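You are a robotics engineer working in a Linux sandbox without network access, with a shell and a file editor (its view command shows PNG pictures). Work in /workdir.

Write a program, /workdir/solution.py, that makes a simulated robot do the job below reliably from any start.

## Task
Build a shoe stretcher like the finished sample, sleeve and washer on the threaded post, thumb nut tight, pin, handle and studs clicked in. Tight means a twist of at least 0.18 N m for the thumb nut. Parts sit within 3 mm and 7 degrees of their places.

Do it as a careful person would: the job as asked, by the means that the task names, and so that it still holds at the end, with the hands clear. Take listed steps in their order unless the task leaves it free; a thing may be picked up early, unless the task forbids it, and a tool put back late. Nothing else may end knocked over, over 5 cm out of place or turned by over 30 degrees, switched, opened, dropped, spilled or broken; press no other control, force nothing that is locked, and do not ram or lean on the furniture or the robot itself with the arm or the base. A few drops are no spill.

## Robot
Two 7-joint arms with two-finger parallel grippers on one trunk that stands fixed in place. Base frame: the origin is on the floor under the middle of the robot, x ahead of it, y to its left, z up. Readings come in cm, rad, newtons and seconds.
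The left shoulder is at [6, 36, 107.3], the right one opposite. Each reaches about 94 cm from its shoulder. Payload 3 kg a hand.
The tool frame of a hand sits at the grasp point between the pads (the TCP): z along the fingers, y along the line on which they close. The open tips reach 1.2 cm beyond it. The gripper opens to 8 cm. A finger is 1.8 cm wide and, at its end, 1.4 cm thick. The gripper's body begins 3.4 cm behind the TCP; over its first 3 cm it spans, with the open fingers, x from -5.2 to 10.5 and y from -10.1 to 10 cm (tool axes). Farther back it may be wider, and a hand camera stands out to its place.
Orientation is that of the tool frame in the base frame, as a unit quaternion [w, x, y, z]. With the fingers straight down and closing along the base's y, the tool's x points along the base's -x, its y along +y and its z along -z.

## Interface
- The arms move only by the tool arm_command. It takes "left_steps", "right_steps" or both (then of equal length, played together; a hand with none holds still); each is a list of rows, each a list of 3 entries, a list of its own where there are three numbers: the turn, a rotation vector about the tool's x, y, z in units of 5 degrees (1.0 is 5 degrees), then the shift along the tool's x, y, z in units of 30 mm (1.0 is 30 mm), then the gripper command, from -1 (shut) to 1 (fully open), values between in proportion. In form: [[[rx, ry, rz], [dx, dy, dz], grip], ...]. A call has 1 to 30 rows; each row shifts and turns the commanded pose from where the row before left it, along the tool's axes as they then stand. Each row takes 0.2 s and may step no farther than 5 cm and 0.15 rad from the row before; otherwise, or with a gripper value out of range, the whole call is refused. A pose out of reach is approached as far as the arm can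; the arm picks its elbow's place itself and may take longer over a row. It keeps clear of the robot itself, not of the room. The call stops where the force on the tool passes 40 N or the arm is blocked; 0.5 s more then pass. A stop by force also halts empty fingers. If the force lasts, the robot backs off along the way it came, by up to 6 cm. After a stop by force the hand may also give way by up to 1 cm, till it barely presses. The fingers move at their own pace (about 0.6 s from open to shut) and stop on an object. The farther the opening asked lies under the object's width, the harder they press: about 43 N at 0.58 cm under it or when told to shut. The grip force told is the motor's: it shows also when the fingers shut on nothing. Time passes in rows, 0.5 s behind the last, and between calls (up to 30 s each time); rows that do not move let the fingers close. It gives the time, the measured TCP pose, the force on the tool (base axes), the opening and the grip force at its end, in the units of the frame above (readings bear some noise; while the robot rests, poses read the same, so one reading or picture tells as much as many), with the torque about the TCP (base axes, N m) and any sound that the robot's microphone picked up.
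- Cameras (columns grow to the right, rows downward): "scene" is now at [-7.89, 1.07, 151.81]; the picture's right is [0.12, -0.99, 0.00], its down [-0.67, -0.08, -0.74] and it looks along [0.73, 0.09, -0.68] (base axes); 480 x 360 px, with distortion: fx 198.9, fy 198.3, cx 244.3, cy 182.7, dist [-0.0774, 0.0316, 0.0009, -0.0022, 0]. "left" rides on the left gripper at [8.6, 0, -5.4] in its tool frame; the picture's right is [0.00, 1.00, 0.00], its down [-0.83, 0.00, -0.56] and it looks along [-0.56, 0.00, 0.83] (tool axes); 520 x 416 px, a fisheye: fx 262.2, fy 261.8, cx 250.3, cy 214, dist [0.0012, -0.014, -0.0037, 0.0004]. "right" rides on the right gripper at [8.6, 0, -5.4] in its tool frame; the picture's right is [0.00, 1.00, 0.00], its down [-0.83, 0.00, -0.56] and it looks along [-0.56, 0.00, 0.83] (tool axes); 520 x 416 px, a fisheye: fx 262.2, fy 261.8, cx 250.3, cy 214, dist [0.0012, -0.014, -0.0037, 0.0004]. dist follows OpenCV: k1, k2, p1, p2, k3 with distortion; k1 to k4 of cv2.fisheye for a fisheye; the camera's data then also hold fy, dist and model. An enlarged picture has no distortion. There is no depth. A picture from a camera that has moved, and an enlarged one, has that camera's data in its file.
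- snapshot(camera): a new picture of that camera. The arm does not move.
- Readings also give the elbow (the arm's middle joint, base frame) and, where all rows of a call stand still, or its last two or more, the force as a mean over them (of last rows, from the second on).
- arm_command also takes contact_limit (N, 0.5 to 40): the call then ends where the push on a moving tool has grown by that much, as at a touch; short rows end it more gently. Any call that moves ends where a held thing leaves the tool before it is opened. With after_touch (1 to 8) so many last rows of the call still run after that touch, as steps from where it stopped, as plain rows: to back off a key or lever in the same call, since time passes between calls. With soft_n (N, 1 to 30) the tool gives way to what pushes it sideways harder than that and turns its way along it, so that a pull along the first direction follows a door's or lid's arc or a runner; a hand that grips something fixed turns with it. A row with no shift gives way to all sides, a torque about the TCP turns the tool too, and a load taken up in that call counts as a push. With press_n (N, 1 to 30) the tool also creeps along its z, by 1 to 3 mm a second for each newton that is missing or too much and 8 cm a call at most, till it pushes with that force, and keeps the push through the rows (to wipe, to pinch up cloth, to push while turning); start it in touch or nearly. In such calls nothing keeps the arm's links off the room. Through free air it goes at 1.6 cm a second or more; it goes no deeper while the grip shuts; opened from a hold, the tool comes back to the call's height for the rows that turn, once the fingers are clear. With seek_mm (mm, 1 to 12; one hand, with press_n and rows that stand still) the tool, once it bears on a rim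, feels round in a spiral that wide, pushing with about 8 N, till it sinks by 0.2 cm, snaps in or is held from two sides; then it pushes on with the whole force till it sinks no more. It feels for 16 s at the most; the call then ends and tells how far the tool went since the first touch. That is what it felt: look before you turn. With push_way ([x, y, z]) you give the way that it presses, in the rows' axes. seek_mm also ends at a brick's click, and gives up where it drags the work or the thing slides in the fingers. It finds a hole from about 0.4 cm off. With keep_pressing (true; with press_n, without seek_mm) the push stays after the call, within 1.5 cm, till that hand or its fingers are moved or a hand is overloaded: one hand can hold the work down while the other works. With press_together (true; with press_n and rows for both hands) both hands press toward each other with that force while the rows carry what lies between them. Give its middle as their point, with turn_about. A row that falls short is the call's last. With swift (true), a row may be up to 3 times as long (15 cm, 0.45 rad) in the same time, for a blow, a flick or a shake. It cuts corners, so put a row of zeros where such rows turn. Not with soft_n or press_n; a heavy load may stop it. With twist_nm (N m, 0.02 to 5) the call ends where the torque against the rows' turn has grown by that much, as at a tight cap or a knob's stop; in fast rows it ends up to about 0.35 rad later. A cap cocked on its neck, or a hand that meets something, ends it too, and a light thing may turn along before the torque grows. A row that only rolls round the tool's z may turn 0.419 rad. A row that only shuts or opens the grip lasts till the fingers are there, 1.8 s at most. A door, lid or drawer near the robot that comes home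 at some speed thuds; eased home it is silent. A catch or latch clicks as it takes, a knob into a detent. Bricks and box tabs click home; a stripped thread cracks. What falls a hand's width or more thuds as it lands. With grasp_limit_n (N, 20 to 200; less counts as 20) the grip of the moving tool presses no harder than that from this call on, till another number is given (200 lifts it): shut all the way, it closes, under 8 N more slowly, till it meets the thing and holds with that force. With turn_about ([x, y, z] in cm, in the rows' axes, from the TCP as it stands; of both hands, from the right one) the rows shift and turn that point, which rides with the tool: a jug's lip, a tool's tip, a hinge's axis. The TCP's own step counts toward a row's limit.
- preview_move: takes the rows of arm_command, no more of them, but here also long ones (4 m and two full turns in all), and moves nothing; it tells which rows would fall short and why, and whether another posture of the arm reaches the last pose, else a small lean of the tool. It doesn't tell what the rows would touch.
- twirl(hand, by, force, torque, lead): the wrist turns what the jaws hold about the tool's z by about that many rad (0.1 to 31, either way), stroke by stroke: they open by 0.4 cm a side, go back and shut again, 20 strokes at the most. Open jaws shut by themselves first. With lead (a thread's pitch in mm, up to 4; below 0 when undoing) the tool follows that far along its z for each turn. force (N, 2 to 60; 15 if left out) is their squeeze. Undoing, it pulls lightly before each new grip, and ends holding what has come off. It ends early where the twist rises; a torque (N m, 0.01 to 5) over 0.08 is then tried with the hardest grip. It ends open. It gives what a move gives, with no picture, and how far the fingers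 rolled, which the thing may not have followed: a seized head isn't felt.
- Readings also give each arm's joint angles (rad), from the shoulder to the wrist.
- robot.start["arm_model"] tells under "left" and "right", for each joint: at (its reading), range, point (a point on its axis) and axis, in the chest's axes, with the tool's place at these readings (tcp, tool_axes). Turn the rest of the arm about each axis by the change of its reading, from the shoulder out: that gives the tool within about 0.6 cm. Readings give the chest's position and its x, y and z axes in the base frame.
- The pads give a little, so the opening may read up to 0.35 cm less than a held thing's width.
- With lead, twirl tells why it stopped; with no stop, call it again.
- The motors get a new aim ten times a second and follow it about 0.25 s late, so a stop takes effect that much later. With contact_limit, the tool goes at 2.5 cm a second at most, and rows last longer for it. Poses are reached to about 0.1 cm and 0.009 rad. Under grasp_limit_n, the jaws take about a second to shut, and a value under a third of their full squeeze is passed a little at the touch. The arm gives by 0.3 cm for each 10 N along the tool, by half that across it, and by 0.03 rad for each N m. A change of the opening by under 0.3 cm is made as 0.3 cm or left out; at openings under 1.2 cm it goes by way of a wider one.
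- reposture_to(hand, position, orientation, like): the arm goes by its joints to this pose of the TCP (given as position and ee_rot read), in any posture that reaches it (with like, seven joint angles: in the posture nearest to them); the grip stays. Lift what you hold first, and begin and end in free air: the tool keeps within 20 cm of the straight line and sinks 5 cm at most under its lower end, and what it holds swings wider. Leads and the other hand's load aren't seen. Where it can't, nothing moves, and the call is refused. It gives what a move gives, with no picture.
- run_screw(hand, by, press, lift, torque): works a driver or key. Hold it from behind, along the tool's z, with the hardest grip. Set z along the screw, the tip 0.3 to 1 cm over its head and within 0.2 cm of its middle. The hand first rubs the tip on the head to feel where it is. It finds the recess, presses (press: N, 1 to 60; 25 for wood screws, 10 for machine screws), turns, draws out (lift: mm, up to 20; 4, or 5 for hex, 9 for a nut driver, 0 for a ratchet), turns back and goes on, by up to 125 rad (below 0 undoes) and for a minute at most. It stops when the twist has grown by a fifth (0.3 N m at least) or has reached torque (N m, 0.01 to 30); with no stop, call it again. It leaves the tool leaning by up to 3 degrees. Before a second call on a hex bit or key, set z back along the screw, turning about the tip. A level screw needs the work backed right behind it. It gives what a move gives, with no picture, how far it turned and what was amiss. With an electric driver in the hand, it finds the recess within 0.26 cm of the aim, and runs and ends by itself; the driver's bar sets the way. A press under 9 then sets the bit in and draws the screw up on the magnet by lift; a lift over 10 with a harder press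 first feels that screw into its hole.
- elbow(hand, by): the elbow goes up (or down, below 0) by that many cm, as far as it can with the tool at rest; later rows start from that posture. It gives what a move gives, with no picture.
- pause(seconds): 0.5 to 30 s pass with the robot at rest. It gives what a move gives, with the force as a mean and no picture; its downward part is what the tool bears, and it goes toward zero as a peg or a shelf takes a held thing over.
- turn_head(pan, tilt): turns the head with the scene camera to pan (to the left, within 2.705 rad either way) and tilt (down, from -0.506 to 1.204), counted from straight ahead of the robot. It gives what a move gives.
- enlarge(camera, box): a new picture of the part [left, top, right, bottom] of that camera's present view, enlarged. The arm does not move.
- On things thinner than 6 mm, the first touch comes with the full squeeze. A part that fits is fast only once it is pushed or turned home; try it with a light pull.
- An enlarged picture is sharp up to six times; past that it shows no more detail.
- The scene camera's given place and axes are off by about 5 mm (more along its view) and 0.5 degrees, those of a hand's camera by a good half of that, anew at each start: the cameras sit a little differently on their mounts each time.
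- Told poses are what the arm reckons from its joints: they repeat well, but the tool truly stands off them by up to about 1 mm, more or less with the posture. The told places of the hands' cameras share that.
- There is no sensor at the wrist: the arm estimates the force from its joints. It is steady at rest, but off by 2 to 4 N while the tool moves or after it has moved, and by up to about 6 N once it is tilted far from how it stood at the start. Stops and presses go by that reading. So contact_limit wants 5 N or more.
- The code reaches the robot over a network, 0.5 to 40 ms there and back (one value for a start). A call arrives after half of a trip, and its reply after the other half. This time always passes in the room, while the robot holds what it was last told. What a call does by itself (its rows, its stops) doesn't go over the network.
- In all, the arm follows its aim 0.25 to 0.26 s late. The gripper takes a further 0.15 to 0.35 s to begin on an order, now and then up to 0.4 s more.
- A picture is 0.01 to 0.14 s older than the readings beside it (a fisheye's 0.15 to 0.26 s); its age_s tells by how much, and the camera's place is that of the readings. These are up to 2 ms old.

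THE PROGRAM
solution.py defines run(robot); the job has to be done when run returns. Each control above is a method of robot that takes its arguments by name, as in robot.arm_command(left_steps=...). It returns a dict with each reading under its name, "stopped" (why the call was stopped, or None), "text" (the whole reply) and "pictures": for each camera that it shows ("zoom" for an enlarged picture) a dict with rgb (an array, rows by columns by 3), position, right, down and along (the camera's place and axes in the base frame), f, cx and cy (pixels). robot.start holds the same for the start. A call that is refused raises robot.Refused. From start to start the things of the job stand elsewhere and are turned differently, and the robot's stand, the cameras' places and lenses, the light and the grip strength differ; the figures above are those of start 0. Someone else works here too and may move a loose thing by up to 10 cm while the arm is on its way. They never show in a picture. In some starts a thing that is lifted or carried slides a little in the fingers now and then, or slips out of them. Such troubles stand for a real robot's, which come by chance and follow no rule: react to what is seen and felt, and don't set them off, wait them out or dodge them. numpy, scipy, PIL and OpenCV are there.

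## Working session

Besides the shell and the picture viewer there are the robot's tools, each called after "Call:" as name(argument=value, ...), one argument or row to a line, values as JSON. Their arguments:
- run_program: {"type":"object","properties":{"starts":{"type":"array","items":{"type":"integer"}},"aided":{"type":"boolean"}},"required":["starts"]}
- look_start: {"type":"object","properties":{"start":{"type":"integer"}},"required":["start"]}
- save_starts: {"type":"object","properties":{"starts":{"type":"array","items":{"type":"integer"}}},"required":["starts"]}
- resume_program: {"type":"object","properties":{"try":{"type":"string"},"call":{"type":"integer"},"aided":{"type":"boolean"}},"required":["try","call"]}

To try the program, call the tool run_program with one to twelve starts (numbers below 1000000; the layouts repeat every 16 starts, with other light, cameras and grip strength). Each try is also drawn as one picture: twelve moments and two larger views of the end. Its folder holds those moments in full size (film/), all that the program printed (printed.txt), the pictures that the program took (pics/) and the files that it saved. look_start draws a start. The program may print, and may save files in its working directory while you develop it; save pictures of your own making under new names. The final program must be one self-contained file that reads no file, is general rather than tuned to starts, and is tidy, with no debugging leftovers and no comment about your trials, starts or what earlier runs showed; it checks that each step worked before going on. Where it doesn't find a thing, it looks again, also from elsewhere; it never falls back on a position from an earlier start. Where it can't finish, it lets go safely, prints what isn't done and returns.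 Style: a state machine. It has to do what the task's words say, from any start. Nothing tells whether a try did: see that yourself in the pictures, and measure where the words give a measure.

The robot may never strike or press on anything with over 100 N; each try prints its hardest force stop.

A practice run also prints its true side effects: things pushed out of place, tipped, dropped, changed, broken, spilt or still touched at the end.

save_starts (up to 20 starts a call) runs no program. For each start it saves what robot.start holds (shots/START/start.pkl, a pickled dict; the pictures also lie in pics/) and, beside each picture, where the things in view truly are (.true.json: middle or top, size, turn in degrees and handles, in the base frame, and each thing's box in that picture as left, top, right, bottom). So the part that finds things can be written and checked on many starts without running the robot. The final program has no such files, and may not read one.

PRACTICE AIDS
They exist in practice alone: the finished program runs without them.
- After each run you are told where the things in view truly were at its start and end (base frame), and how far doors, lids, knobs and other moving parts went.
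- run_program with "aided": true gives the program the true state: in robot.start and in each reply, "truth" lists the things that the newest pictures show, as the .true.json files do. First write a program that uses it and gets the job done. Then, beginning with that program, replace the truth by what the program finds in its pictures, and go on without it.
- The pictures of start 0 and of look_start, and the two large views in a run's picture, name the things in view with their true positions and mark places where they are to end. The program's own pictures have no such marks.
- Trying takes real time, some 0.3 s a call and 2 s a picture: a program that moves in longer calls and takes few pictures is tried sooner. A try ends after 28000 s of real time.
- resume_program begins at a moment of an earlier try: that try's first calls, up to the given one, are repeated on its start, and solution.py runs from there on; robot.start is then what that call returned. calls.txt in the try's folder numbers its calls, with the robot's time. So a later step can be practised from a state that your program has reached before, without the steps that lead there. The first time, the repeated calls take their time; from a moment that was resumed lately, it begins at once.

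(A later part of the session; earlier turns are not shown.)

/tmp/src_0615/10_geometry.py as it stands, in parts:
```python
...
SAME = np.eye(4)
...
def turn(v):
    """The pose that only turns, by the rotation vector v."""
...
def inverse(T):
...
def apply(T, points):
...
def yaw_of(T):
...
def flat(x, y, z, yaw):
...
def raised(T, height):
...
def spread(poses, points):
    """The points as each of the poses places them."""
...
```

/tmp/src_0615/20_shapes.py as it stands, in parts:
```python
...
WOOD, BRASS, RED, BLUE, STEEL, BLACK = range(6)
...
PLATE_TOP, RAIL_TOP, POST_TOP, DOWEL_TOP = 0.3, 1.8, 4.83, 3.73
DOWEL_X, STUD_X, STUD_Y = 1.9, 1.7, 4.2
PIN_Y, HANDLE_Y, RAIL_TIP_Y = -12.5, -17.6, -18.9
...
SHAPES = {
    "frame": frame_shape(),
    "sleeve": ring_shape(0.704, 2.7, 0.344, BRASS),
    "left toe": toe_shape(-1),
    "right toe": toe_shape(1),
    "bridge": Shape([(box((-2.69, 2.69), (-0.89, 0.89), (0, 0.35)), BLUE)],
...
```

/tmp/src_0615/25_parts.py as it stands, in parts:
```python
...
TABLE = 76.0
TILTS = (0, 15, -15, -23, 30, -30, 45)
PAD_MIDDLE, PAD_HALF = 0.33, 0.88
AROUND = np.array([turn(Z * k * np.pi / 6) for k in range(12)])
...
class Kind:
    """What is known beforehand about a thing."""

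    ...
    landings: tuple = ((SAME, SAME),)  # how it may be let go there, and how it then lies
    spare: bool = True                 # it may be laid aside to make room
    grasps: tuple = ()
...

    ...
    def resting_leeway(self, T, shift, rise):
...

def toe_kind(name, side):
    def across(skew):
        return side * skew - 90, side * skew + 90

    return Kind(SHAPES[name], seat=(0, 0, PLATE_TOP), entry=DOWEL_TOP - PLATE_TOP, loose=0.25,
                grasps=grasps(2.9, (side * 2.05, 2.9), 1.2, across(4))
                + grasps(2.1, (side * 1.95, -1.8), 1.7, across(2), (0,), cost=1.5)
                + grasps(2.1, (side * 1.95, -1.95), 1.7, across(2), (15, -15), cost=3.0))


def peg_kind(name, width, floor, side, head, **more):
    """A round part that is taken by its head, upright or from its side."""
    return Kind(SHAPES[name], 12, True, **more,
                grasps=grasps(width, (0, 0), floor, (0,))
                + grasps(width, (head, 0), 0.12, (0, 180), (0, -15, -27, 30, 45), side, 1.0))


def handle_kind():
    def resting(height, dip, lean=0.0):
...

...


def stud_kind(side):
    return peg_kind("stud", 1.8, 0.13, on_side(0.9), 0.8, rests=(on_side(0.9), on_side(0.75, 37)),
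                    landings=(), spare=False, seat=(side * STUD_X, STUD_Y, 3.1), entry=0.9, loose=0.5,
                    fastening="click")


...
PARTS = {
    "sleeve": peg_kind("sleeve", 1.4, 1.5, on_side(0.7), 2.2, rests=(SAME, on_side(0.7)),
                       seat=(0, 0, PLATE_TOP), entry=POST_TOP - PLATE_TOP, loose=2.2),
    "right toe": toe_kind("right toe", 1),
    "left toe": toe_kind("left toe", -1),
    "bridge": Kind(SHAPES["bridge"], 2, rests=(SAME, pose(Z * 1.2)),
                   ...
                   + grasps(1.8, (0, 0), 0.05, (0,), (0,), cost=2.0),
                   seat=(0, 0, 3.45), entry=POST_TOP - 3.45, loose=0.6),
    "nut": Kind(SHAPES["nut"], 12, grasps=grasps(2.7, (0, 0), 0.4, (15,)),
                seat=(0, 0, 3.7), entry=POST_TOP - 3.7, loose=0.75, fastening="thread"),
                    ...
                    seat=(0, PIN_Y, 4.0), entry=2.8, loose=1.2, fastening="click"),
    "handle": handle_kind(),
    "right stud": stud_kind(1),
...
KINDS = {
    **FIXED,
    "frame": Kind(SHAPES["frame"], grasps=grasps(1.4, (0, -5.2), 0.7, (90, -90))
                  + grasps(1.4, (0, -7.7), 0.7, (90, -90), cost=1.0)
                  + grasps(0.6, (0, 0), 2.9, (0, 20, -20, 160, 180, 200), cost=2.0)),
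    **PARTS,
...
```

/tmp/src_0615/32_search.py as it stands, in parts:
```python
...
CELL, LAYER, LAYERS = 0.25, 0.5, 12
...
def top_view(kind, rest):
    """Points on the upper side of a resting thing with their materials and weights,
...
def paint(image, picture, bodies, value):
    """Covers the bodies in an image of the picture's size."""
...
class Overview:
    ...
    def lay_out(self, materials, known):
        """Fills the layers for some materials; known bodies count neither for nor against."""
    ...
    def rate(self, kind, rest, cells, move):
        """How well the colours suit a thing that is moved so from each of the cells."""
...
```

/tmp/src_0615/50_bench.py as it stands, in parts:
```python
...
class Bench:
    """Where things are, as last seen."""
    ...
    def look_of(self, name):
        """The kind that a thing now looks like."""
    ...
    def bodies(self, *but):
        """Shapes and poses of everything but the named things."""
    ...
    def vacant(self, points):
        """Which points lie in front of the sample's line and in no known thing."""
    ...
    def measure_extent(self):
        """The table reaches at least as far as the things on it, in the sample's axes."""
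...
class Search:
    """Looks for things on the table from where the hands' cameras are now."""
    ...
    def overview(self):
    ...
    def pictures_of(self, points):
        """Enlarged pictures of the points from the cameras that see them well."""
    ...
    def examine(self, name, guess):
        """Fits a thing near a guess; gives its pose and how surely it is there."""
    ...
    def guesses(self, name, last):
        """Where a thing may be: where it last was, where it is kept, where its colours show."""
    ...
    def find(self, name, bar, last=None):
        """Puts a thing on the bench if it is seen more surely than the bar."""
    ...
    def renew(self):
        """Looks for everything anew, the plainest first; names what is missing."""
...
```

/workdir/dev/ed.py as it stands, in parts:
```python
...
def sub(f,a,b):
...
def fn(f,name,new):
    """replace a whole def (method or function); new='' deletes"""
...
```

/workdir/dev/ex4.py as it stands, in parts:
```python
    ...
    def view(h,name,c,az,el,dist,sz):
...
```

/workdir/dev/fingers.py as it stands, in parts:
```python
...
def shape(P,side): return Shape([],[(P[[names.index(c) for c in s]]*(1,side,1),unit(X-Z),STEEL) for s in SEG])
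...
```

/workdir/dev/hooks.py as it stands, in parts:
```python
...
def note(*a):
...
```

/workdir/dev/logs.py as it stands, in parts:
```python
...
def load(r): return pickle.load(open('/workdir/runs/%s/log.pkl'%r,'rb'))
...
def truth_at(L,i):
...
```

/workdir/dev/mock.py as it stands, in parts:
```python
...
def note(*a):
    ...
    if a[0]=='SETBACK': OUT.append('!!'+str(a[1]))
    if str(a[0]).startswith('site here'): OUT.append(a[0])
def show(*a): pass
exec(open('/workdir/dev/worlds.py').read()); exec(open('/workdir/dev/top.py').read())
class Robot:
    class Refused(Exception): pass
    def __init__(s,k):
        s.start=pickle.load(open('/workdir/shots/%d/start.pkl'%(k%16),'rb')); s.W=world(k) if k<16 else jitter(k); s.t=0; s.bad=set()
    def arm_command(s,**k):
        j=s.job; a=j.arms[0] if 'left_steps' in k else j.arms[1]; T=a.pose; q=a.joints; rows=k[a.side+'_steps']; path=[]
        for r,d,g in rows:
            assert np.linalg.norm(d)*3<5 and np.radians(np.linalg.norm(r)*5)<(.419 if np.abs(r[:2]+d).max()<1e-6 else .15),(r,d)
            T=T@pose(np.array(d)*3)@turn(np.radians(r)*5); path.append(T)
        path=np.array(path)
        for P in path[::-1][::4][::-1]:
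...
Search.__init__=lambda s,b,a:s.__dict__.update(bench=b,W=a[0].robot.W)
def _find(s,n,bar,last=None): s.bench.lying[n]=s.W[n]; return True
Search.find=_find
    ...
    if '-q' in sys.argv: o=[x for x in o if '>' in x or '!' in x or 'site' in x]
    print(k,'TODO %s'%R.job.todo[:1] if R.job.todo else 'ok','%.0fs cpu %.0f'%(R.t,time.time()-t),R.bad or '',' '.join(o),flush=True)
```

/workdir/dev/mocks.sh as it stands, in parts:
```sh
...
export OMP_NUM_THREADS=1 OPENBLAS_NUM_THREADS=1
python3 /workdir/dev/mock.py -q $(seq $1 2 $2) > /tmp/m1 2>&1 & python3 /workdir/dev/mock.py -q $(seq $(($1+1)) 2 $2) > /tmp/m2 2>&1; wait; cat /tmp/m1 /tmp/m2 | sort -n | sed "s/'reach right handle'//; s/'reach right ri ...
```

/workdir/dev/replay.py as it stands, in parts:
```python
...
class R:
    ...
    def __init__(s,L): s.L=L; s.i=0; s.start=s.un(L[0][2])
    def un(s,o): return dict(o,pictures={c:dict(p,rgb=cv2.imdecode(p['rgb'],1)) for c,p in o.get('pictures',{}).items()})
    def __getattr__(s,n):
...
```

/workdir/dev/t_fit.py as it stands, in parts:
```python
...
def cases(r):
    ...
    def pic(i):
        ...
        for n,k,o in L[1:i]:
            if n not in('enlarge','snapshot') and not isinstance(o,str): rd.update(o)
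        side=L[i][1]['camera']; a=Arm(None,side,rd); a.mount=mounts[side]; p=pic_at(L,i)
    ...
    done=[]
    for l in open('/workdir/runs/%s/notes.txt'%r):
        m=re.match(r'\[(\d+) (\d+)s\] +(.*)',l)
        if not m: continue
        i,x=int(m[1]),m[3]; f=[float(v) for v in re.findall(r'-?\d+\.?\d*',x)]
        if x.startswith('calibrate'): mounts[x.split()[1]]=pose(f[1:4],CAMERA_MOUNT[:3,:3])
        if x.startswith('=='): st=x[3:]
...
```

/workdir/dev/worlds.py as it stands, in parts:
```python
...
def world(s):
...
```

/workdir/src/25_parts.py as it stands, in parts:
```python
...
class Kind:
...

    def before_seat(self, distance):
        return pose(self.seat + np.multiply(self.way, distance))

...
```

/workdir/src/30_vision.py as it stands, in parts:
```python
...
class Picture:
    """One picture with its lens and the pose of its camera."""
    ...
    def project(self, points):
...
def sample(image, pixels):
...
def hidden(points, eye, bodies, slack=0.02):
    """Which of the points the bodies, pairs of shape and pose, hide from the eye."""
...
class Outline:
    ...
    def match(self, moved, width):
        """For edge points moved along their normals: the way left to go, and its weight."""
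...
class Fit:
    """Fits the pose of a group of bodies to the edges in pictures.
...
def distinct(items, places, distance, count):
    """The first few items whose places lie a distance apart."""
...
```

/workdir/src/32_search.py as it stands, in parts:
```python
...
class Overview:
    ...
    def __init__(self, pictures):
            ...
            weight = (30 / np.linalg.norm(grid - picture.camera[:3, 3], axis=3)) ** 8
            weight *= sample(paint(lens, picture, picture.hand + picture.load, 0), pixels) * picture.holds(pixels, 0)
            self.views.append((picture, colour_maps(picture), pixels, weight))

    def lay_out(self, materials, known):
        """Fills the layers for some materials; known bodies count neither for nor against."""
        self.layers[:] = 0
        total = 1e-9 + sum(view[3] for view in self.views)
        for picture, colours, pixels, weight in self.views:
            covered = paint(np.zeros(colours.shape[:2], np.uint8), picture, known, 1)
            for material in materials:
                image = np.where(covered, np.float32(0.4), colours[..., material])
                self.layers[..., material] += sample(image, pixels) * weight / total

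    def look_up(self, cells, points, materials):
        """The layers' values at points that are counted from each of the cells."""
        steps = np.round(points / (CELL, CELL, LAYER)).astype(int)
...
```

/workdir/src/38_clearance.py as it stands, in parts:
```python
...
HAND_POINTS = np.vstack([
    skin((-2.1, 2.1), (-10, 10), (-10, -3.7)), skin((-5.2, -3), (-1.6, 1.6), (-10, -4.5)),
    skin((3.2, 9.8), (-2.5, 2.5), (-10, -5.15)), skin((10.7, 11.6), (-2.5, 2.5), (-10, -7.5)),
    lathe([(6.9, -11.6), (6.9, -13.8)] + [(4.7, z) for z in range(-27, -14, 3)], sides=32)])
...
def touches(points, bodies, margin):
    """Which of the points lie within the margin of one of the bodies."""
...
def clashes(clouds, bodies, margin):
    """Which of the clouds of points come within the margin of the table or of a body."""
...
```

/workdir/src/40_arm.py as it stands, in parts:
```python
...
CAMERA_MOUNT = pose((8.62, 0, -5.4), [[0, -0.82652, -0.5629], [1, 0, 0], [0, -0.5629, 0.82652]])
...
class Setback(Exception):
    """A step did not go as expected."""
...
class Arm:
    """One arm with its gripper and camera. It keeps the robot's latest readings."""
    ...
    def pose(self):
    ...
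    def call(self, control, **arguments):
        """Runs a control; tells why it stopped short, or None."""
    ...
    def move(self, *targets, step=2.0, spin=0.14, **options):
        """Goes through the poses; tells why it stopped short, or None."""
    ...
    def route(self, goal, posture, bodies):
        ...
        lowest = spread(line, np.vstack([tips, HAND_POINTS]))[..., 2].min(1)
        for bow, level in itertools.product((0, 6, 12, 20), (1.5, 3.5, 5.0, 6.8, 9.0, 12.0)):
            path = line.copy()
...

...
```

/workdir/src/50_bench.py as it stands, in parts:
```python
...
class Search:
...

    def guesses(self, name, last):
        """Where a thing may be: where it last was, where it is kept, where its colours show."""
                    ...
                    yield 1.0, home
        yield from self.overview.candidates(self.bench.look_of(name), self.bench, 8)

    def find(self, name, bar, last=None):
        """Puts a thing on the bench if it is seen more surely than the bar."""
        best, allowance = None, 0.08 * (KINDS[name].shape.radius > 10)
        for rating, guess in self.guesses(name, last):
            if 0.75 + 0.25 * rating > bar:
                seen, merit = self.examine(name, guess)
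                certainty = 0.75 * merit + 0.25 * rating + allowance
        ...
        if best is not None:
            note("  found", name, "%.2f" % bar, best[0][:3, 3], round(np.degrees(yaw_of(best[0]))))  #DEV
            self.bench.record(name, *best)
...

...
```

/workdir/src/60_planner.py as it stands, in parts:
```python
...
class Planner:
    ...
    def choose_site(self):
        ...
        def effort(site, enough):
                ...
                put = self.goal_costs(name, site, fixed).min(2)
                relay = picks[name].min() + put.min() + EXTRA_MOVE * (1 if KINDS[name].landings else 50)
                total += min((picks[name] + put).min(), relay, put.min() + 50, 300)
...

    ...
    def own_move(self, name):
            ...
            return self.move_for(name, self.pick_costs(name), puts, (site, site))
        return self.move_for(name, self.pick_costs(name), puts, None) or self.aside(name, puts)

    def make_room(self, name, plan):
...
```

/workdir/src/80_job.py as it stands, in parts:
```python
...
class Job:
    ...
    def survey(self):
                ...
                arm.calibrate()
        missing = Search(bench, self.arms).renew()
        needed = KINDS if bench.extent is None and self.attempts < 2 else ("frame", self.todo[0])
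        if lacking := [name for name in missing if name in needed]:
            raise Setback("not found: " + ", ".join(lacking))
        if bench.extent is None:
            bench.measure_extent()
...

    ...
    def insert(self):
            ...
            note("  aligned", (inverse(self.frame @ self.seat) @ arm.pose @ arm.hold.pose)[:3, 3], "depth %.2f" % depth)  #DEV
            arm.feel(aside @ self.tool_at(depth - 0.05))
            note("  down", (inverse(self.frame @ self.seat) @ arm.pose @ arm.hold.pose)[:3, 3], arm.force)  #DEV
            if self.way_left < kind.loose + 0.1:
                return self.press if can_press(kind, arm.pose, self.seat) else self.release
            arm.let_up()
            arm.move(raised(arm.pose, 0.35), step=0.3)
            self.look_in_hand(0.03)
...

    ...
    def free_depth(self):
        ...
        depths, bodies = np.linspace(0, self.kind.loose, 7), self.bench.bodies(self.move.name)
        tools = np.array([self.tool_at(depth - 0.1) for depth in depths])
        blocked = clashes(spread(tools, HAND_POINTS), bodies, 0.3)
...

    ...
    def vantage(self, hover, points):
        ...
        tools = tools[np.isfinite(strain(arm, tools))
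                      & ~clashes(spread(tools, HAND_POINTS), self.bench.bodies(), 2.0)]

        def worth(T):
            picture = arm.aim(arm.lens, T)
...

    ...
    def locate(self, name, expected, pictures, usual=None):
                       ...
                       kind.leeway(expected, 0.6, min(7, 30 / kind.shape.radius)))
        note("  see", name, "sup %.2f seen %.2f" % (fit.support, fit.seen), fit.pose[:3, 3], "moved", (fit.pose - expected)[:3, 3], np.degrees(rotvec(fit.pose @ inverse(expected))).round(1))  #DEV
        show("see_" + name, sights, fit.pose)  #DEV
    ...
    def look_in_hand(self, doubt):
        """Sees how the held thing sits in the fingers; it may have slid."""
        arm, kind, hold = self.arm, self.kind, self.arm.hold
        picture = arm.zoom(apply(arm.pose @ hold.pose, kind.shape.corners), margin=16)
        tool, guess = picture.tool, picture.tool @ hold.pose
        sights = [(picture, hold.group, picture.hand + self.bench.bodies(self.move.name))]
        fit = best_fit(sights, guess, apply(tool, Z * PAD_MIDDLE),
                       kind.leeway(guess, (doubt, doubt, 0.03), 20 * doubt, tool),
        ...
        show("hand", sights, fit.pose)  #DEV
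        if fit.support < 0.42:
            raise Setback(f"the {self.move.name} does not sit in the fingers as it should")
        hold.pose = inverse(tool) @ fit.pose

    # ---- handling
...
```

View /workdir/pics/m.png

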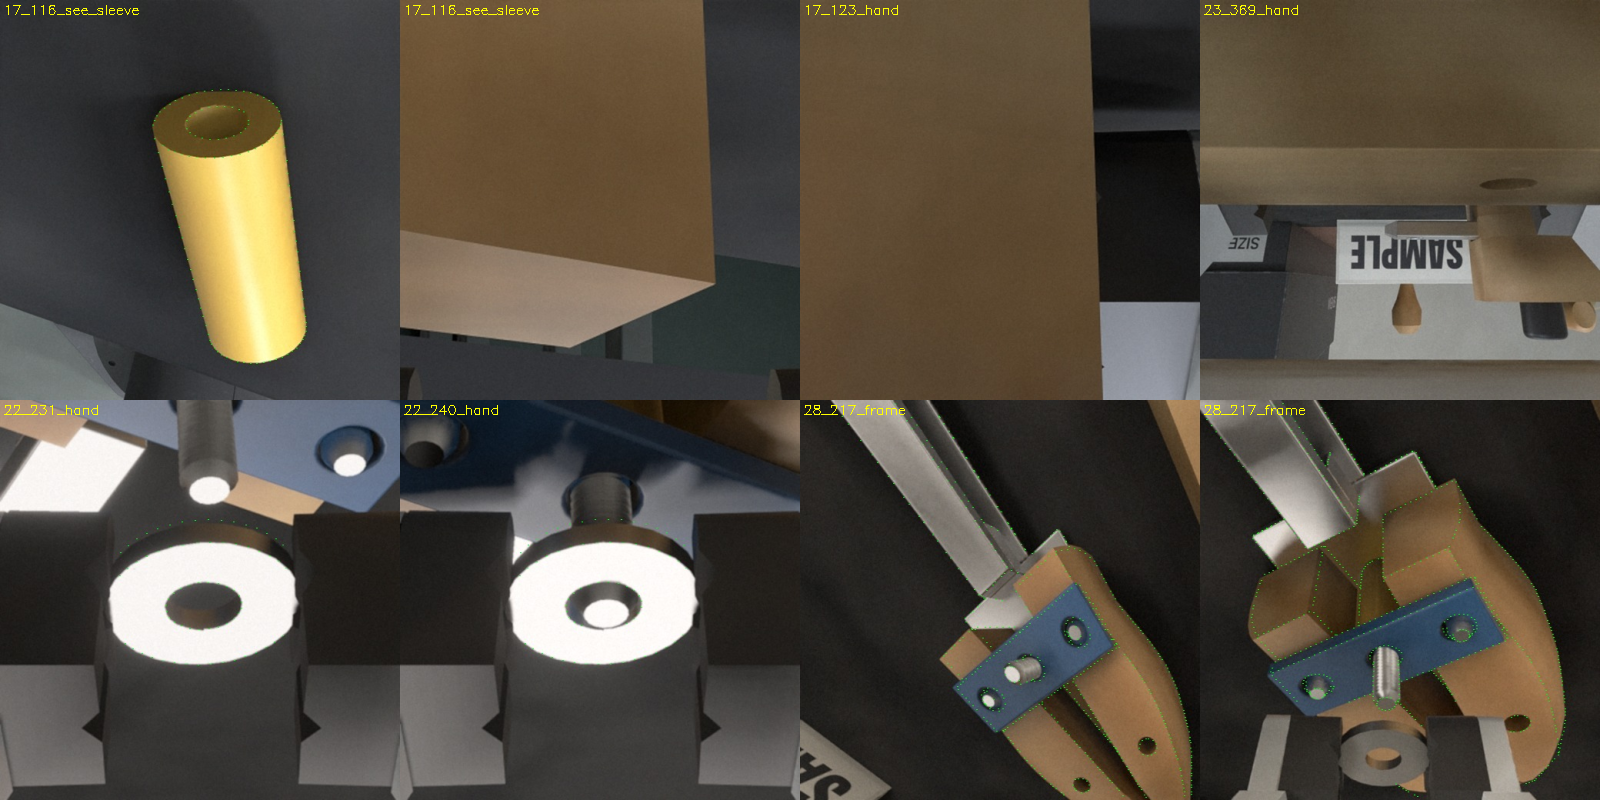

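```bash
cd /workdir && python3 - <<'E'
exec(open('dev/ed.py').read())
sub(PT,'''    spare: bool = True ''','''    twin: np.ndarray = None            # another way up in which it looks much the same
    spare: bool = True ''')
fn(PT,'on_side','''def lying(name, tip, spin=0.0, axis=Y):
    """A thing on the table, spun about its own z and then tipped, both by some degrees."""
    T = turn(axis * np.radians(tip)) @ turn(Z * np.radians(spin))
    return raised(T, -apply(T, SHAPES[name].corners)[:, 2].min())
''')
fn(PT,'toe_kind','''def toe_kind(name, side):
    """A toe that has fallen over is righted by way of standing it on its rear end."""
    def across(skew):
        return side * skew - 90, side * skew + 90

    on_side, on_top, on_end = lying(name, -side * 90, -side * 3.93), lying(name, 180), lying(name, 90, axis=X)
    return Kind(SHAPES[name], rests=(SAME, on_side, on_top), landings=((SAME, SAME), (on_end, on_end)),
                grasps=grasps(2.9, (side * 2.05, 2.9), 1.2, across(4))
                + grasps(2.1, (side * 1.95, -1.8), 1.7, across(2), (0,), cost=1.5)
                + grasps(2.1, (side * 1.95, -1.95), 1.7, across(2), (15, -15), cost=3.0)
                + grasps(2.8, (-side * 1.4, 2.6), 0.3, across(0), STEEP, on_side)
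                + grasps(2.9, (-side * 2.05, 2.9), 1.0, across(-4), STEEP, on_top),
                seat=(0, 0, PLATE_TOP), entry=DOWEL_TOP - PLATE_TOP, loose=0.25)
''')
fn(PT,'peg_kind','''def peg_kind(name, width, floor, head, tips, **more):
    """A round part that is taken by its head, upright or as it lies when tipped by one of
    the angles. It may be laid down in the first of these ways."""
    rests = tuple(lying(name, tip) for tip in tips)
    holds = grasps(width, (0, 0), floor, (0,))
    for rest in rests[tips[0] == 0:]:
        holds += grasps(width, apply(rest, Z * head)[:2], 0.12, (0, 180), (0, -15, -27, 30, 45), rest, 1.0)
    landings = tuple((lying(name, tips[0] + short), rests[0]) for short in (0, 24)[:1 + (180 in tips)])
    return Kind(SHAPES[name], 12, True, rests, landings, grasps=holds, **more)


def nut_kind():
    """A nut that lies upside down is righted by way of standing it on its rim."""
    on_rim, on_top = lying("nut", 90, 15), lying("nut", 180, 15)
    return Kind(SHAPES["nut"], 12, rests=(SAME, on_top, lying("nut", 37.5, 15), on_rim),
                landings=((SAME, SAME), (lying("nut", 15, 15), lying("nut", 0, 15)), (lying("nut", 105, 15), on_rim)),
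                grasps=grasps(2.7, (0, 0), 0.4, (15,), (0,)) + grasps(2.7, (0, 0), 0.2, (15,), TILTS[1:])
                + grasps(2.7, (0.95, 0), 0.2, (0, 180), STEEP, on_rim, 1.0)
                + grasps(2.7, (0, 0), 0.12, (0,), STEEP, on_top), twin=lying("nut", 180),
                seat=(0, 0, 3.7), entry=POST_TOP - 3.7, loose=0.75, fastening="thread")


def heel_kind():
    return Kind(SHAPES["heel"], rests=(SAME, *(lying("heel", 90, axis=axis) for axis in (X, -X, Y, -Y))),
                grasps=grasps(4.6, (0, 0.6), 1.3, (90, -90)) + grasps(5.0, (0, 0), 2.4, (0, 180), cost=1.0)
                + grasps(4.6, (0, 0.2), 1.1, (90, -90), (-35, 55), cost=2.0)
                + grasps(5.0, (0, 0), 1.1, (0, 180), (-35, 55), cost=2.0),
                seat=(0, PIN_Y, 0), way=(0, -1, 0), entry=PIN_Y + 2.5 - RAIL_TIP_Y)
''')
s=open(PT).read()
a=s.index('def handle_kind'); b=s.index('def stud_kind')
s=s[:a]+re.sub(r'\blying\b','level',s[a:b])+s[b:]
a=s.index('    "nut": Kind('); b=s.index('    "handle": handle_kind()')
s=s[:a]+'''    "nut": nut_kind(),
    "heel": heel_kind(),
    "pin": peg_kind("pin", 1.7, 0.15, 0.7, (84, 180), spare=False,
                    seat=(0, PIN_Y, 4.0), entry=2.8, loose=1.2, fastening="click"),
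'''+s[b:]
open(PT,'w').write(s)
fn(PT,'stud_kind','''def stud_kind(side):
    return peg_kind("stud", 1.8, 0.13, 0.5, (90, 124, 180), spare=False,
                    seat=(side * STUD_X, STUD_Y, 3.1), entry=0.9, loose=0.5, fastening="click")
''')
sub(PT,'''peg_kind("sleeve", 1.4, 1.5, on_side(0.7), 2.2, rests=(SAME, on_side(0.7)),''','''peg_kind("sleeve", 1.4, 1.5, 2.2, (0, 90),''')
sub(PT,'''entry=POST_TOP - 3.45, loose=0.6)''','''entry=POST_TOP - 3.45, loose=0.85)''')
sub(PT,'''TILTS = (0, 15, -15, -23, 30, -30, 45)
''','''TILTS, STEEP = (0, 15, -15, -23, 30, -30, 45), (-30, 45)
''')
sub(J,'self.tool_at(depth - 0.1) for','self.tool_at(depth - 0.2) for')
sub(J,'''            if self.way_left < kind.loose + 0.1:
                return self.press if can_press(kind, arm.pose, self.seat) else self.release
            arm.let_up()
''','''            engaged = self.way_left < kind.loose + 0.1
            if engaged and can_press(kind, arm.pose, self.seat):
                return self.press
            if touched:
                arm.let_up()
            if engaged:
                return self.release
''')
sub(J,'            arm.feel(aside @ self.tool_at(depth - 0.05))','            touched = arm.feel(aside @ self.tool_at(depth - 0.05))')
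sub(J,'''        if fit.support < 0.42:
            raise Setback(f"the {self.move.name} does not sit in the fingers as it should")
        hold.pose = inverse(tool) @ fit.pose
''','''        if fit.support < 0.42:
            raise Setback(f"the {self.move.name} does not sit in the fingers as it should")
        hold.pose = inverse(tool) @ fit.pose
''')
sub(J,'''        tool, guess = picture.tool, picture.tool @ hold.pose
        sights = [(picture, hold.group, picture.hand + self.bench.bodies(self.move.name))]
''','''        tool, guess, others = picture.tool, picture.tool @ hold.pose, self.bench.bodies(self.move.name)
        if hidden(apply(guess, kind.shape.points[::5]), picture.camera[:3, 3], others).mean() > 0.6:
            return
        sights = [(picture, hold.group, picture.hand + others)]
''')
sub(J,'"""Sees how the held thing sits in the fingers; it may have slid."""','"""Sees how the held thing sits in the fingers, unless something hides it; it may have slid."""')
sub(J,'''        note("  see", name,''','''        if kind.twin is not None and name in bench.lying and fit.support < 0.93:
            other = Fit(sights, fit.pose @ kind.twin, fit.pivot, usual)
            if other.support > fit.support:
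                fit, expected = other, expected @ kind.twin
        note("  see", name,''')
sub(J,'''                      & ~clashes(spread(tools, HAND_POINTS), self.bench.bodies(), 2.0)]
''','''                      & ~clashes(spread(tools, HAND_POINTS), self.bench.bodies(), 2.0)
                      & ~clashes(spread(tools, arm.tip_points()), self.bench.bodies(), 0.5)]
''')
sub(A,'(1.5, 3.5, 5.0, 6.8, 9.0, 12.0)','(1.5, 3.5, 5.0, 6.8, 9.0, 13.0)')
sub(PL,'''        return self.move_for(name, self.pick_costs(name), puts, None) or self.aside(name, puts)
''','''        up = self.bench.lying[name][2, :3]
        fallen = all((resting @ KINDS[name].alike)[:, 2, :3].dot(up).max() < 0.5 for _, resting in KINDS[name].landings)
        later = np.minimum(puts, puts.min() + EXTRA_MOVE) if fallen and KINDS[name].spare else puts
        return self.move_for(name, self.pick_costs(name), puts, None) or self.aside(name, later)
''')
sub(PL,'(1 if KINDS[name].landings else 50)','(1 if KINDS[name].spare else 50)')
sub(J,'''        missing = Search(bench, self.arms).renew()
        needed = KINDS if bench.extent is None and self.attempts < 2 else ("frame", self.todo[0])
        if lacking := [name for name in missing if name in needed]:
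            raise Setback("not found: " + ", ".join(lacking))
''','''        first = bench.extent is None and self.attempts < 2
        needed = KINDS if first else ("frame", self.todo[0], self.move and self.move.name)
        if missing := Search(bench, self.arms).renew(needed):
            raise Setback("not found: " + ", ".join(missing))
''')
E
python3 - <<'E'
import re
s=open('/workdir/src/25_parts.py').read(); print(s[s.index('def handle_kind'):s.index('def stud_kind')][:420])
E
grep -n "nut" runs/025_start26/notes.txt | head -5; python3 dev/calls.py 025_start26 186 192 -q | cut -c1-200
```

```text
def handle_kind():
    def resting(height, dip, lean=0.0):
        return pose(Z * height) @ turn(Y * np.radians(lean)) @ turn(X * np.radians(90 - dip))

    level, propped = resting(0.8, 3), resting(2.5, 33)
    leaning = [resting(height, dip, side * lean) for side in (-1, 1)
               for height, dip, lean in ((1.5, 14, 13), (2.3, 33, 26))]
    holds = grasps(1.6, (0, 0), -0.7, (0,)) + grasps(6.4, (0, 0), 0.2,
18:[37 24s]   found nut 0.99 [ 65.4  -51.86  76.04] 10
121:[180 215s] plan nut right grasp -1 cost 0 to [ 62.16 -50.52  76.  ]
123:[186 225s]   see nut sup 0.98 seen 1.00 [ 65.4  -51.89  75.99] moved [ 0.   -0.03 -0.01] [ 0.1 -0.1  0.7]
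136:[206 242s] SETBACK not found: nut
148:[225 258s] SETBACK not found: nut
187 r1 r[0,0,0] d[0.12,-0.02,0.12] g0.0 c8  [65.31, -51.85, 79.49] yaw 16 tilt 28 F [-0.2, 1.5, 0.2] gap 0.0 q [-0.6, 0.6, 0.4, 2.1, 1.0, 0.0, -1.6] 
188 r7 r[0,0,0] d[0.51,0.02,0.89] g0.0 c8  [65.3, -51.81, 78.9] yaw 15 tilt 28 F [-0.9, 0.0, 2.6] gap 0.0 q [-0.6, 0.7, 0.4, 2.1, 1.0, 0.0, -1.6] stopped in row 7 (right h
189 r13 r[0,0,0] d[2.43,2.18,-1.31] g0.0 p7  [62.01, -50.43, 77.8] yaw 16 tilt 28 F [-0.6, -0.5, 1.5] gap 0.0 q [-0.8, 0.7, 0.6, 2.2, 1.1, -0.1, -1.7] 
190 r6 r[0,0,0] d[-3.05,-0.03,-5.7] g0.0  [62.07, -50.48, 84.35] yaw 15 tilt 28 F [1.5, -0.1, -0.7] gap 0.0 q [-0.6, 0.5, 0.4, 2.3, 1.0, 0.1, -1.5] 
191 r9 r[3,27,17] d[4.56,8.4,-13.9] g8.0  [51.96, -45.14, 96.99] yaw -0 tilt 0 F [-0.5, -0.8, -0.7] gap 7.97 q [-0.4, -0.1, 0.2, 2.5, 0.0, 0.8, -0.2] 
192 l21 r[0,0,0] d[-14.9,-61.56,2.28] g8.0  [51.86, -1.11, 97.1] yaw -0 tilt 0 F [-0.2, 1.3, 0.4] gap 8.0 q [0.4, 0.3, 0.3, 2.0, -0.1, 0.9, 0.7] 
```

```bash
cd /workdir && python3 - <<'E'
exec(open('dev/ed.py').read())
fn(S,'paint','''def paint(picture, bodies):
    """For each material, the pixels of the picture that the bodies cover with it."""
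    masks = np.zeros((BLACK + 1, *picture.rgb.shape[:2]), np.uint8)
    for shape, T in bodies:
        for k, (corners, _, material) in enumerate(shape.solids):
            pixels = picture.project(apply(T, np.vstack([corners, shape.points[shape.owners == k]])))
            outline = cv2.convexHull(pixels.round().astype(np.int32))
            cv2.fillConvexPoly(masks[material], outline, 1)
            cv2.polylines(masks[material], [outline], True, 1, 2)
    masks[[WOOD, BRASS]] = masks[WOOD] | masks[BRASS]
    return masks > 0
''')
sub(S,'''            weight *= sample(paint(lens, picture, picture.hand + picture.load, 0), pixels) * picture.holds(pixels, 0)
''','''            lens[paint(picture, picture.hand + picture.load).any(0)] = 0
            weight *= sample(lens, pixels) * picture.holds(pixels, 0)
''')
fn(S,'lay_out','''    def lay_out(self, materials, known):
        """Fills the layers for some materials. Known bodies never count against a
        material, as they may hide it, nor for their own."""
        self.layers[:] = 0
        total = 1e-9 + sum(view[3] for view in self.views)
        for picture, colours, pixels, weight in self.views:
            covered = paint(picture, known)
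            for material in materials:
                image = colours[..., material].copy()
                image[covered[material] | (covered.any(0) & (image < 0.4))] = 0.4
                self.layers[..., material] += sample(image, pixels) * weight / total
''')
fn(S,'candidates','''    def placements(self, kind, rest, lift, bench):
        """Ratings and poses for a thing that rests in one way, so high above the table."""
        points, materials, _, _ = top_view(kind, rest)
        main = np.bincount(materials[materials != BLACK]).argmax()
        own = points[materials == main]
        anchor = own[np.linalg.norm(own - own.mean(0), axis=1).argmin()] + Z * lift
        stride = 1 if kind.shape.radius < 3 else 2
        layer = self.layers[min(round(anchor[2] / LAYER), LAYERS - 1), ::stride, ::stride, main]
        cells = np.argwhere(layer > 0.41) * stride
        places = np.column_stack([self.origin + cells * CELL, np.full(len(cells), TABLE)])
        free = bench.vacant(places + Z * (anchor[2] - 0.05))
        if lift:
            free &= touches(places + Z * lift, bench.bodies(), kind.shape.radius / 2)
        cells, places = cells[free], places[free]
        period = 2 * np.pi / (kind.turns if abs(kind.rests[rest][2, 2]) > 0.99 else 1)
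        for yaw in np.arange(0, period, min(0.6 / kind.shape.radius, 0.27)):
            move = flat(0, 0, lift, yaw) @ pose(-anchor * (1, 1, 0))
            rating = self.rate(kind, rest, cells, move)
            for k in np.argsort(-rating)[:60]:
                if rating[k] > 0.33:
                    yield rating[k], pose(places[k]) @ move @ kind.rests[rest]

    def candidates(self, kind, bench, lifts):
        """The likeliest poses of a thing among those on the bench, each with its rating."""
        self.lay_out({material for _, _, material in kind.shape.solids}, bench.bodies("backdrop"))
        reach, result = 0.5 * min(kind.shape.radius, 4), []
        for rest in range(len(kind.rests)):
            found = [entry for lift in lifts for entry in self.placements(kind, rest, lift, bench)]
            found.sort(key=lambda entry: -entry[0])
            marks = np.array([np.hstack([apply(T, kind.shape.middle), reach * T[:3, 2],
                                         reach * (kind.turns < 3) * T[:3, 0]]) for _, T in found])
            result += [found[k] for k in distinct(np.arange(len(found)), marks, 1.1, 2 + 6 // len(kind.rests))]
        return sorted(result, key=lambda entry: -entry[0])
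''')
fn(B,'examine','''    def examine(self, name, guess, perched):
        """Fits a thing near a guess; gives its pose and how surely it is there."""
        kind, look, others = KINDS[name], self.bench.look_of(name).shape, self.bench.bodies()
        sights = [(picture, [(look, SAME)], picture.hand + picture.load + others)
                  for picture in self.pictures_of(apply(guess, look.points[::7]))]
        leeways = [kind.resting_leeway(guess, 0.4, 0.05)]
        if perched:
            leeways = [kind.leeway(guess, 0.45, (12, 12, 8)), kind.leeway(guess, 0.25, (7, 7, 3))]
        for leeway in leeways:
            fit = Fit(sights, guess, apply(guess, kind.shape.middle), leeway)
            guess = fit.pose
        upper = apply(fit.pose, kind.shape.points[kind.shape.points[:, 2] >= 0])
        possible = touches(upper, others, -0.3).mean() < 0.05 and upper[:, 2].min() > TABLE - 0.6
        return fit.pose, possible * fit.support * min(1.0, 0.5 + 1.5 * fit.seen)
''')
sub(B,'def guesses(self, name, last):','def guesses(self, name, last, perched):')
sub(B,'''        yield from self.overview.candidates(self.bench.look_of(name), self.bench, 8)
''','''        lifts = (0, 0.8, 2.0, 3.0) if perched else (0,)
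        yield from self.overview.candidates(self.bench.look_of(name), self.bench, lifts)
''')
sub(B,'''    def find(self, name, bar, last=None):
        """Puts a thing on the bench if it is seen more surely than the bar."""''','''    def find(self, name, bar, last=None, perched=False):
        """Puts a thing on the bench if it is seen more surely than the bar. A perched
        thing may lie on others or lean on them."""''')
sub(B,'self.guesses(name, last):','self.guesses(name, last, perched):')
sub(B,'self.examine(name, guess)','self.examine(name, guess, perched)')
sub(B,'round(np.degrees(yaw_of(best[0]))))  #DEV','round(np.degrees(yaw_of(best[0]))), "up", best[0][2, :3], perched)  #DEV')
fn(B,'renew','''    def renew(self, needed):
        """Looks for everything anew, the plainest first; names the needed things that are missing."""
        bench = self.bench
        last, bench.lying = bench.lying, {}
        names = [name for name in self.ORDER if name not in bench.fitted]
        for bar, perched in ((0.76, False), (0.74, True), (0.68, False)):
            for name in names:
                if name not in bench.lying and (not perched or name in PARTS and name in needed):
                    self.find(name, bar, last.get(name), perched)
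        missing = [name for name in names if name not in bench.lying]
        bench.lying.update({name: last[name] for name in missing if name in last})
        return [name for name in missing if name in needed]
''')
sub(PL,'''        up = self.bench.lying[name][2, :3]
        fallen = all((resting @ KINDS[name].alike)[:, 2, :3].dot(up).max() < 0.5 for _, resting in KINDS[name].landings)
        later = np.minimum(puts, puts.min() + EXTRA_MOVE) if fallen and KINDS[name].spare else puts
''','''        later = np.minimum(puts, puts.min() + EXTRA_MOVE) if KINDS[name].fallen(self.bench.lying[name]) else puts
''')
sub(PT,'''    def before_seat(self''','''    def fallen(self, T):
        """Whether it lies in none of the ways in which it would be laid aside."""
        ups = np.vstack([(resting @ self.alike)[:, 2, :3] for _, resting in self.landings])
        return self.spare and (ups @ T[2, :3]).max() < 0.5

    def before_seat(self''')
sub('dev/mock.py','def _find(s,n,bar,last=None)','def _find(s,n,bar,last=None,p=0)')
E
cat > dev/t_survey.py <<'E'
"""t_survey.py run:call[:name] ... : redo the survey that ends at that call (zooms from the log, else cut from the whole picture)"""
import sys; A=sys.argv[1:]; sys.argv=['x']; __name__='x'
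exec(open('/workdir/dev/t_fit.py').read())
def survey(r,i,fitted=None):
    L=load(r); j=i
    while L[j][0] in('enlarge','snapshot','pause'): j-=1
    rd=dict(L[0][2])
    for n,k,o in L[1:j+1]:
        if n not in('enlarge','snapshot') and not isinstance(o,str): rd.update(o)
    class R:
        class Refused(Exception): pass
        def __getattr__(s,n):
            def f(**k):
                c=[x for x in L[j+1:i+1] if x[0]==n and x[1]['camera']==k['camera']]
                o=min(c,key=lambda x:np.abs(np.subtract(x[1].get('box',0),k.get('box',0))).sum(),default=None)
                if n=='enlarge' and (o is None or np.abs(np.subtract(o[1]['box'],k['box'])).max()>20):
                    d=[x for x in L[j+1:i+1] if x[0]=='snapshot' and x[1]['camera']==k['camera']][0][2]['pictures'][k['camera']]; d=dict(d,rgb=cv2.imdecode(d['rgb'],1)); w=Picture(d); b=k['box']
                    q=(np.array([[b[0],b[1]],[b[2],b[1]],[b[0],b[3]],[b[2],b[3]]])-w.centre)/w.focal; a=np.linalg.norm(q,axis=1,keepdims=True); q*=np.tan(np.minimum(a,1.1))/a; lo=q.min(0); f=260/np.ptp(q,axis=0).max()
                    g=np.stack(np.meshgrid(np.arange(260),np.arange(260)),2)/f+lo; px=w.project(apply(w.camera,np.dstack([g,np.ones((260,260))])))
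                    return {'pictures':{'zoom':dict(d,rgb=cv2.remap(d['rgb'],px.astype(np.float32),None,cv2.INTER_CUBIC),f=f,fy=f,cx=-lo[0]*f,cy=-lo[1]*f,model=None)}}
                return dict(o[2],pictures={c:dict(p,rgb=cv2.imdecode(p['rgb'],1)) for c,p in o[2]['pictures'].items()})
            return f
    arms=[Arm(R(),s,rd) for s in('left','right')]; b=Bench()
    for l in open('/workdir/runs/%s/notes.txt'%r):
        m=re.match(r'\[(\d+) (\d+)s\] +(.*)',l)
        if not m or int(m[1])>i: continue
        x=m[3]; f=[float(v) for v in re.findall(r'-?\d+\.?\d*',x)]
        if x.startswith('calibrate'): arms[x.split()[1]=='right'].mount=pose(f[1:4],CAMERA_MOUNT[:3,:3])
        if x.startswith('CHECK') and 'True' in x: n=x[6:x.rindex(' left ')]; b.fit(n,pose(PARTS[n].seat))
        mm=re.match(r'found (sample|peg block|frame|rest block) ',x)
        if mm: b.lying[mm[1]]=flat(f[1],f[2],76,np.radians(f[4]))
    return Search(b,arms),L
if A:
  for a in A:
    r,i,*nm=a.split(':'); s,L=survey(r,int(i)); t=time.time()
    note=lambda *a:print(*a) if a[1] in nm else print(a[1],a[2],end=', ')
    print('missing',s.renew(nm),'%.0fs'%(time.time()-t)); print([(t['centre'],t['yaw'],t['tilt']) for t in truth_at(L,int(i)).values() if nm and nm[0].split()[-1] in t['name']])
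E
python3 build.py dev; python3 dev/replay.py 025_start25 025_start26 025_start22; python3 dev/t_survey.py 025_start26:206:nut 025_start31:242:nut 025_start17:85:sleeve; grep -n "== choose\|== survey" runs/024_start6/notes.txt | head -4;  grep -n "== choose" runs/025_start17/notes.txt | head -2
```

```text
2317 lines
unused ['anchors', 'swing']
025_start25 sample .92, sample .99, peg block .98, frame .92, right toe .00, left toe .99, heel .96, bridge .97, rest block .00, right stud .00, left stud .00, handle .82, nut .99, sleeve .97, pin .89, washer .93, ('plan', 'frame', 'right')
025_start26 sample .90, sample .00, peg block .97, frame .98, right toe .97, left toe .95, heel .98, bridge .95, rest block .00, right stud .00, left stud .00, handle .84, nut .98, sleeve .98, pin .85, washer .90, ('plan', 'sleeve', 'right')
sample 0.97, peg block 1.04, frame 1.00, heel 0.95, rest block 0.97, right stud 1.00, left stud 1.00,   found nut 0.93 [ 65.036 -51.11   76.475] -112 up [-0.375  0.473  0.797] False
pin 0.82, handle 0.74, missing [] 10s
[([64.8, -51.2, 76.9], 124.0, 38)]
sample 0.97, peg block 1.04, frame 0.96, heel 0.96, rest block 0.99, right stud 1.00, left stud 1.00, handle 0.90,   found nut 0.99 [ 53.264 -47.427  77.454] -172 up [-0.001 -0.004 -1.   ] False
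pin 0.86, missing [] 7s
[([53.3, -47.5, 76.7], 77.0, 180)]
sample 0.98, peg block 1.05, frame 0.94, right toe 0.98, left toe 0.96, heel 0.98, bridge 0.94, rest block 0.98, right stud 1.00, left stud 1.00, nut 1.00,   found sleeve 0.88 [61.286  8.204 76.738] -153 up [-1.     0.    -0.001] False
pin 0.85, washer 0.91, handle 0.73, missing [] 14s
[([60.2, 7.6, 76.6], 117.0, 90)]
6:[21 16s] == survey
33:[55 26s] == choose
43:[71 73s] == survey
58:[100 83s] == choose
23:[49 25s] == choose
49:[86 68s] == chooseTraceback (most recent call last):
  File "/workdir/dev/replay.py", line 26, in <module>
    try: run(R(load(r)))
         ~~~^^^^^^^^^^^^
  File "/workdir/src/80_job.py", line 517, in run
    Job(robot).run()
    ~~~~~~~~~~~~~~^^
  File "/workdir/src/80_job.py", line 42, in run
    state = state()
  File "/workdir/src/80_job.py", line 76, in survey
    if missing := Search(bench, self.arms).renew(needed):
                  ~~~~~~^^^^^^^^^^^^^^^^^^
  File "/workdir/src/50_bench.py", line 85, in __init__
    self.wholes = [arm.snapshot() for arm in arms]
                   ~~~~~~~~~~~~^^
  File "/workdir/src/40_arm.py", line 200, in snapshot
    return self.picture("snapshot")
           ~~~~~~~~~~~~^^^^^^^^^^^^
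  File "/workdir/src/40_arm.py", line 195, in picture
    pictures = getattr(self.robot, control)(camera=self.side, **arguments)["pictures"]
               ~~~~~~~~~~~~~~~~~~~~~~~~~~~~^^^^^^^^^^^^^^^^^^^^^^^^^^^^^^^
  File "/workdir/dev/replay.py", line 16, in f
    return s.un(min(c,key=lambda x:np.abs(np.subtract(x[1].get('box',0),k.get('box',0))).sum())[2])
                ~~~^^^^^^^^^^^^^^^^^^^^^^^^^^^^^^^^^^^^^^^^^^^^^^^^^^^^^^^^^^^^^^^^^^^^^^^^^^^^
ValueError: min() iterable argument is empty
```

```bash
cd /workdir && head -8 runs/025_start22/notes.txt | cut -c1-120; python3 dev/t_survey.py "024_start6:99:left toe"; python3 - <<'E'
s=open('dev/mock.py').read()
s=s.replace("s.t=0; s.bad=set()\n","""s.t=0; s.bad=set()
        if ODD:
            r=np.random.default_rng(k); n,i=ODDS[k%len(ODDS)]; s.W=W=world(k%16); B=Bench(); B.lying=W; B.measure_extent(); P=Planner(B,[]); s.odd='%s:%d'%(n,i)
            while 1:
                T=flat(*(W[n][:2,3]+r.uniform(-10,10,2)),76,r.uniform(-3.2,3.2))@KINDS[n].rests[i]; p=apply(T,KINDS[n].shape.points)
                if P.on_table(p[None])[0] and not touches(p,B.bodies(n),.3).any(): W[n]=T; break
""").replace("class Robot:","ODD='-d' in sys.argv; ODDS=[(n,i) for n,K in PARTS.items() for i,T in enumerate(K.rests) if n not in('handle','left stud') and (T[2,2]<.9 or n in('bridge','washer') and i==0)]\nclass Robot:\n    odd=''").replace("print(k,'TODO","print(k,R.odd,'TODO")
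open('dev/mock.py','w').write(s)
E
cat dev/mocks.sh; (python3 dev/mock.py -q -d $(seq 100 2 137) > /tmp/a.txt 2>&1 & python3 dev/mock.py -q -d $(seq 101 2 137) > /tmp/b.txt 2>&1; wait); sort -k2 /tmp/a.txt /tmp/b.txt | sed 's/site here//' | cut -c1-210
```

```text
[0 0s] == begin
[8 5s] calibrate left 0.94 [ 8.97  0.13 -5.77]
[16 11s] calibrate right 0.96 [ 8.78  0.33 -5.53]
[16 11s] == find_sample
[21 17s]   found sample 0.92 [90.89 19.4  76.02] 0
[21 17s] == survey
[29 28s]   found sample 1.00 [90.94 19.38 75.99] 0
[30 28s]   found peg block 0.99 [66.92  1.45 76.04] -88
sample 0.97, peg block 1.03, frame 0.96, right toe 0.93,   found left toe 0.97 [73.039 19.911 75.123] 20 up [-0.998  0.066  0.004] False
heel 0.99, bridge 0.98, rest block 0.85, right stud 1.00, left stud 1.00, handle 0.92, nut 1.00, sleeve 0.99, washer 0.87, pin 0.76, missing [] 11s
[([73.2, 24.3, 77.3], 106.0, 90), ([80.8, 26.8, 77.4], 10.0, 0)]
#!/bin/bash
# mocks.sh from to
export OMP_NUM_THREADS=1 OPENBLAS_NUM_THREADS=1
python3 /workdir/dev/mock.py -q $(seq $1 2 $2) > /tmp/m1 2>&1 & python3 /workdir/dev/mock.py -q $(seq $(($1+1)) 2 $2) > /tmp/m2 2>&1; wait; cat /tmp/m1 /tmp/m2 | sort -n | sed "s/'reach right handle'//; s/'reach right right stud'//; s/{, }//; s/site here //g"
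Still running in the background as job /tmp/bash_jobs.1000/ec384d4d8a01 (pid 6158).
```

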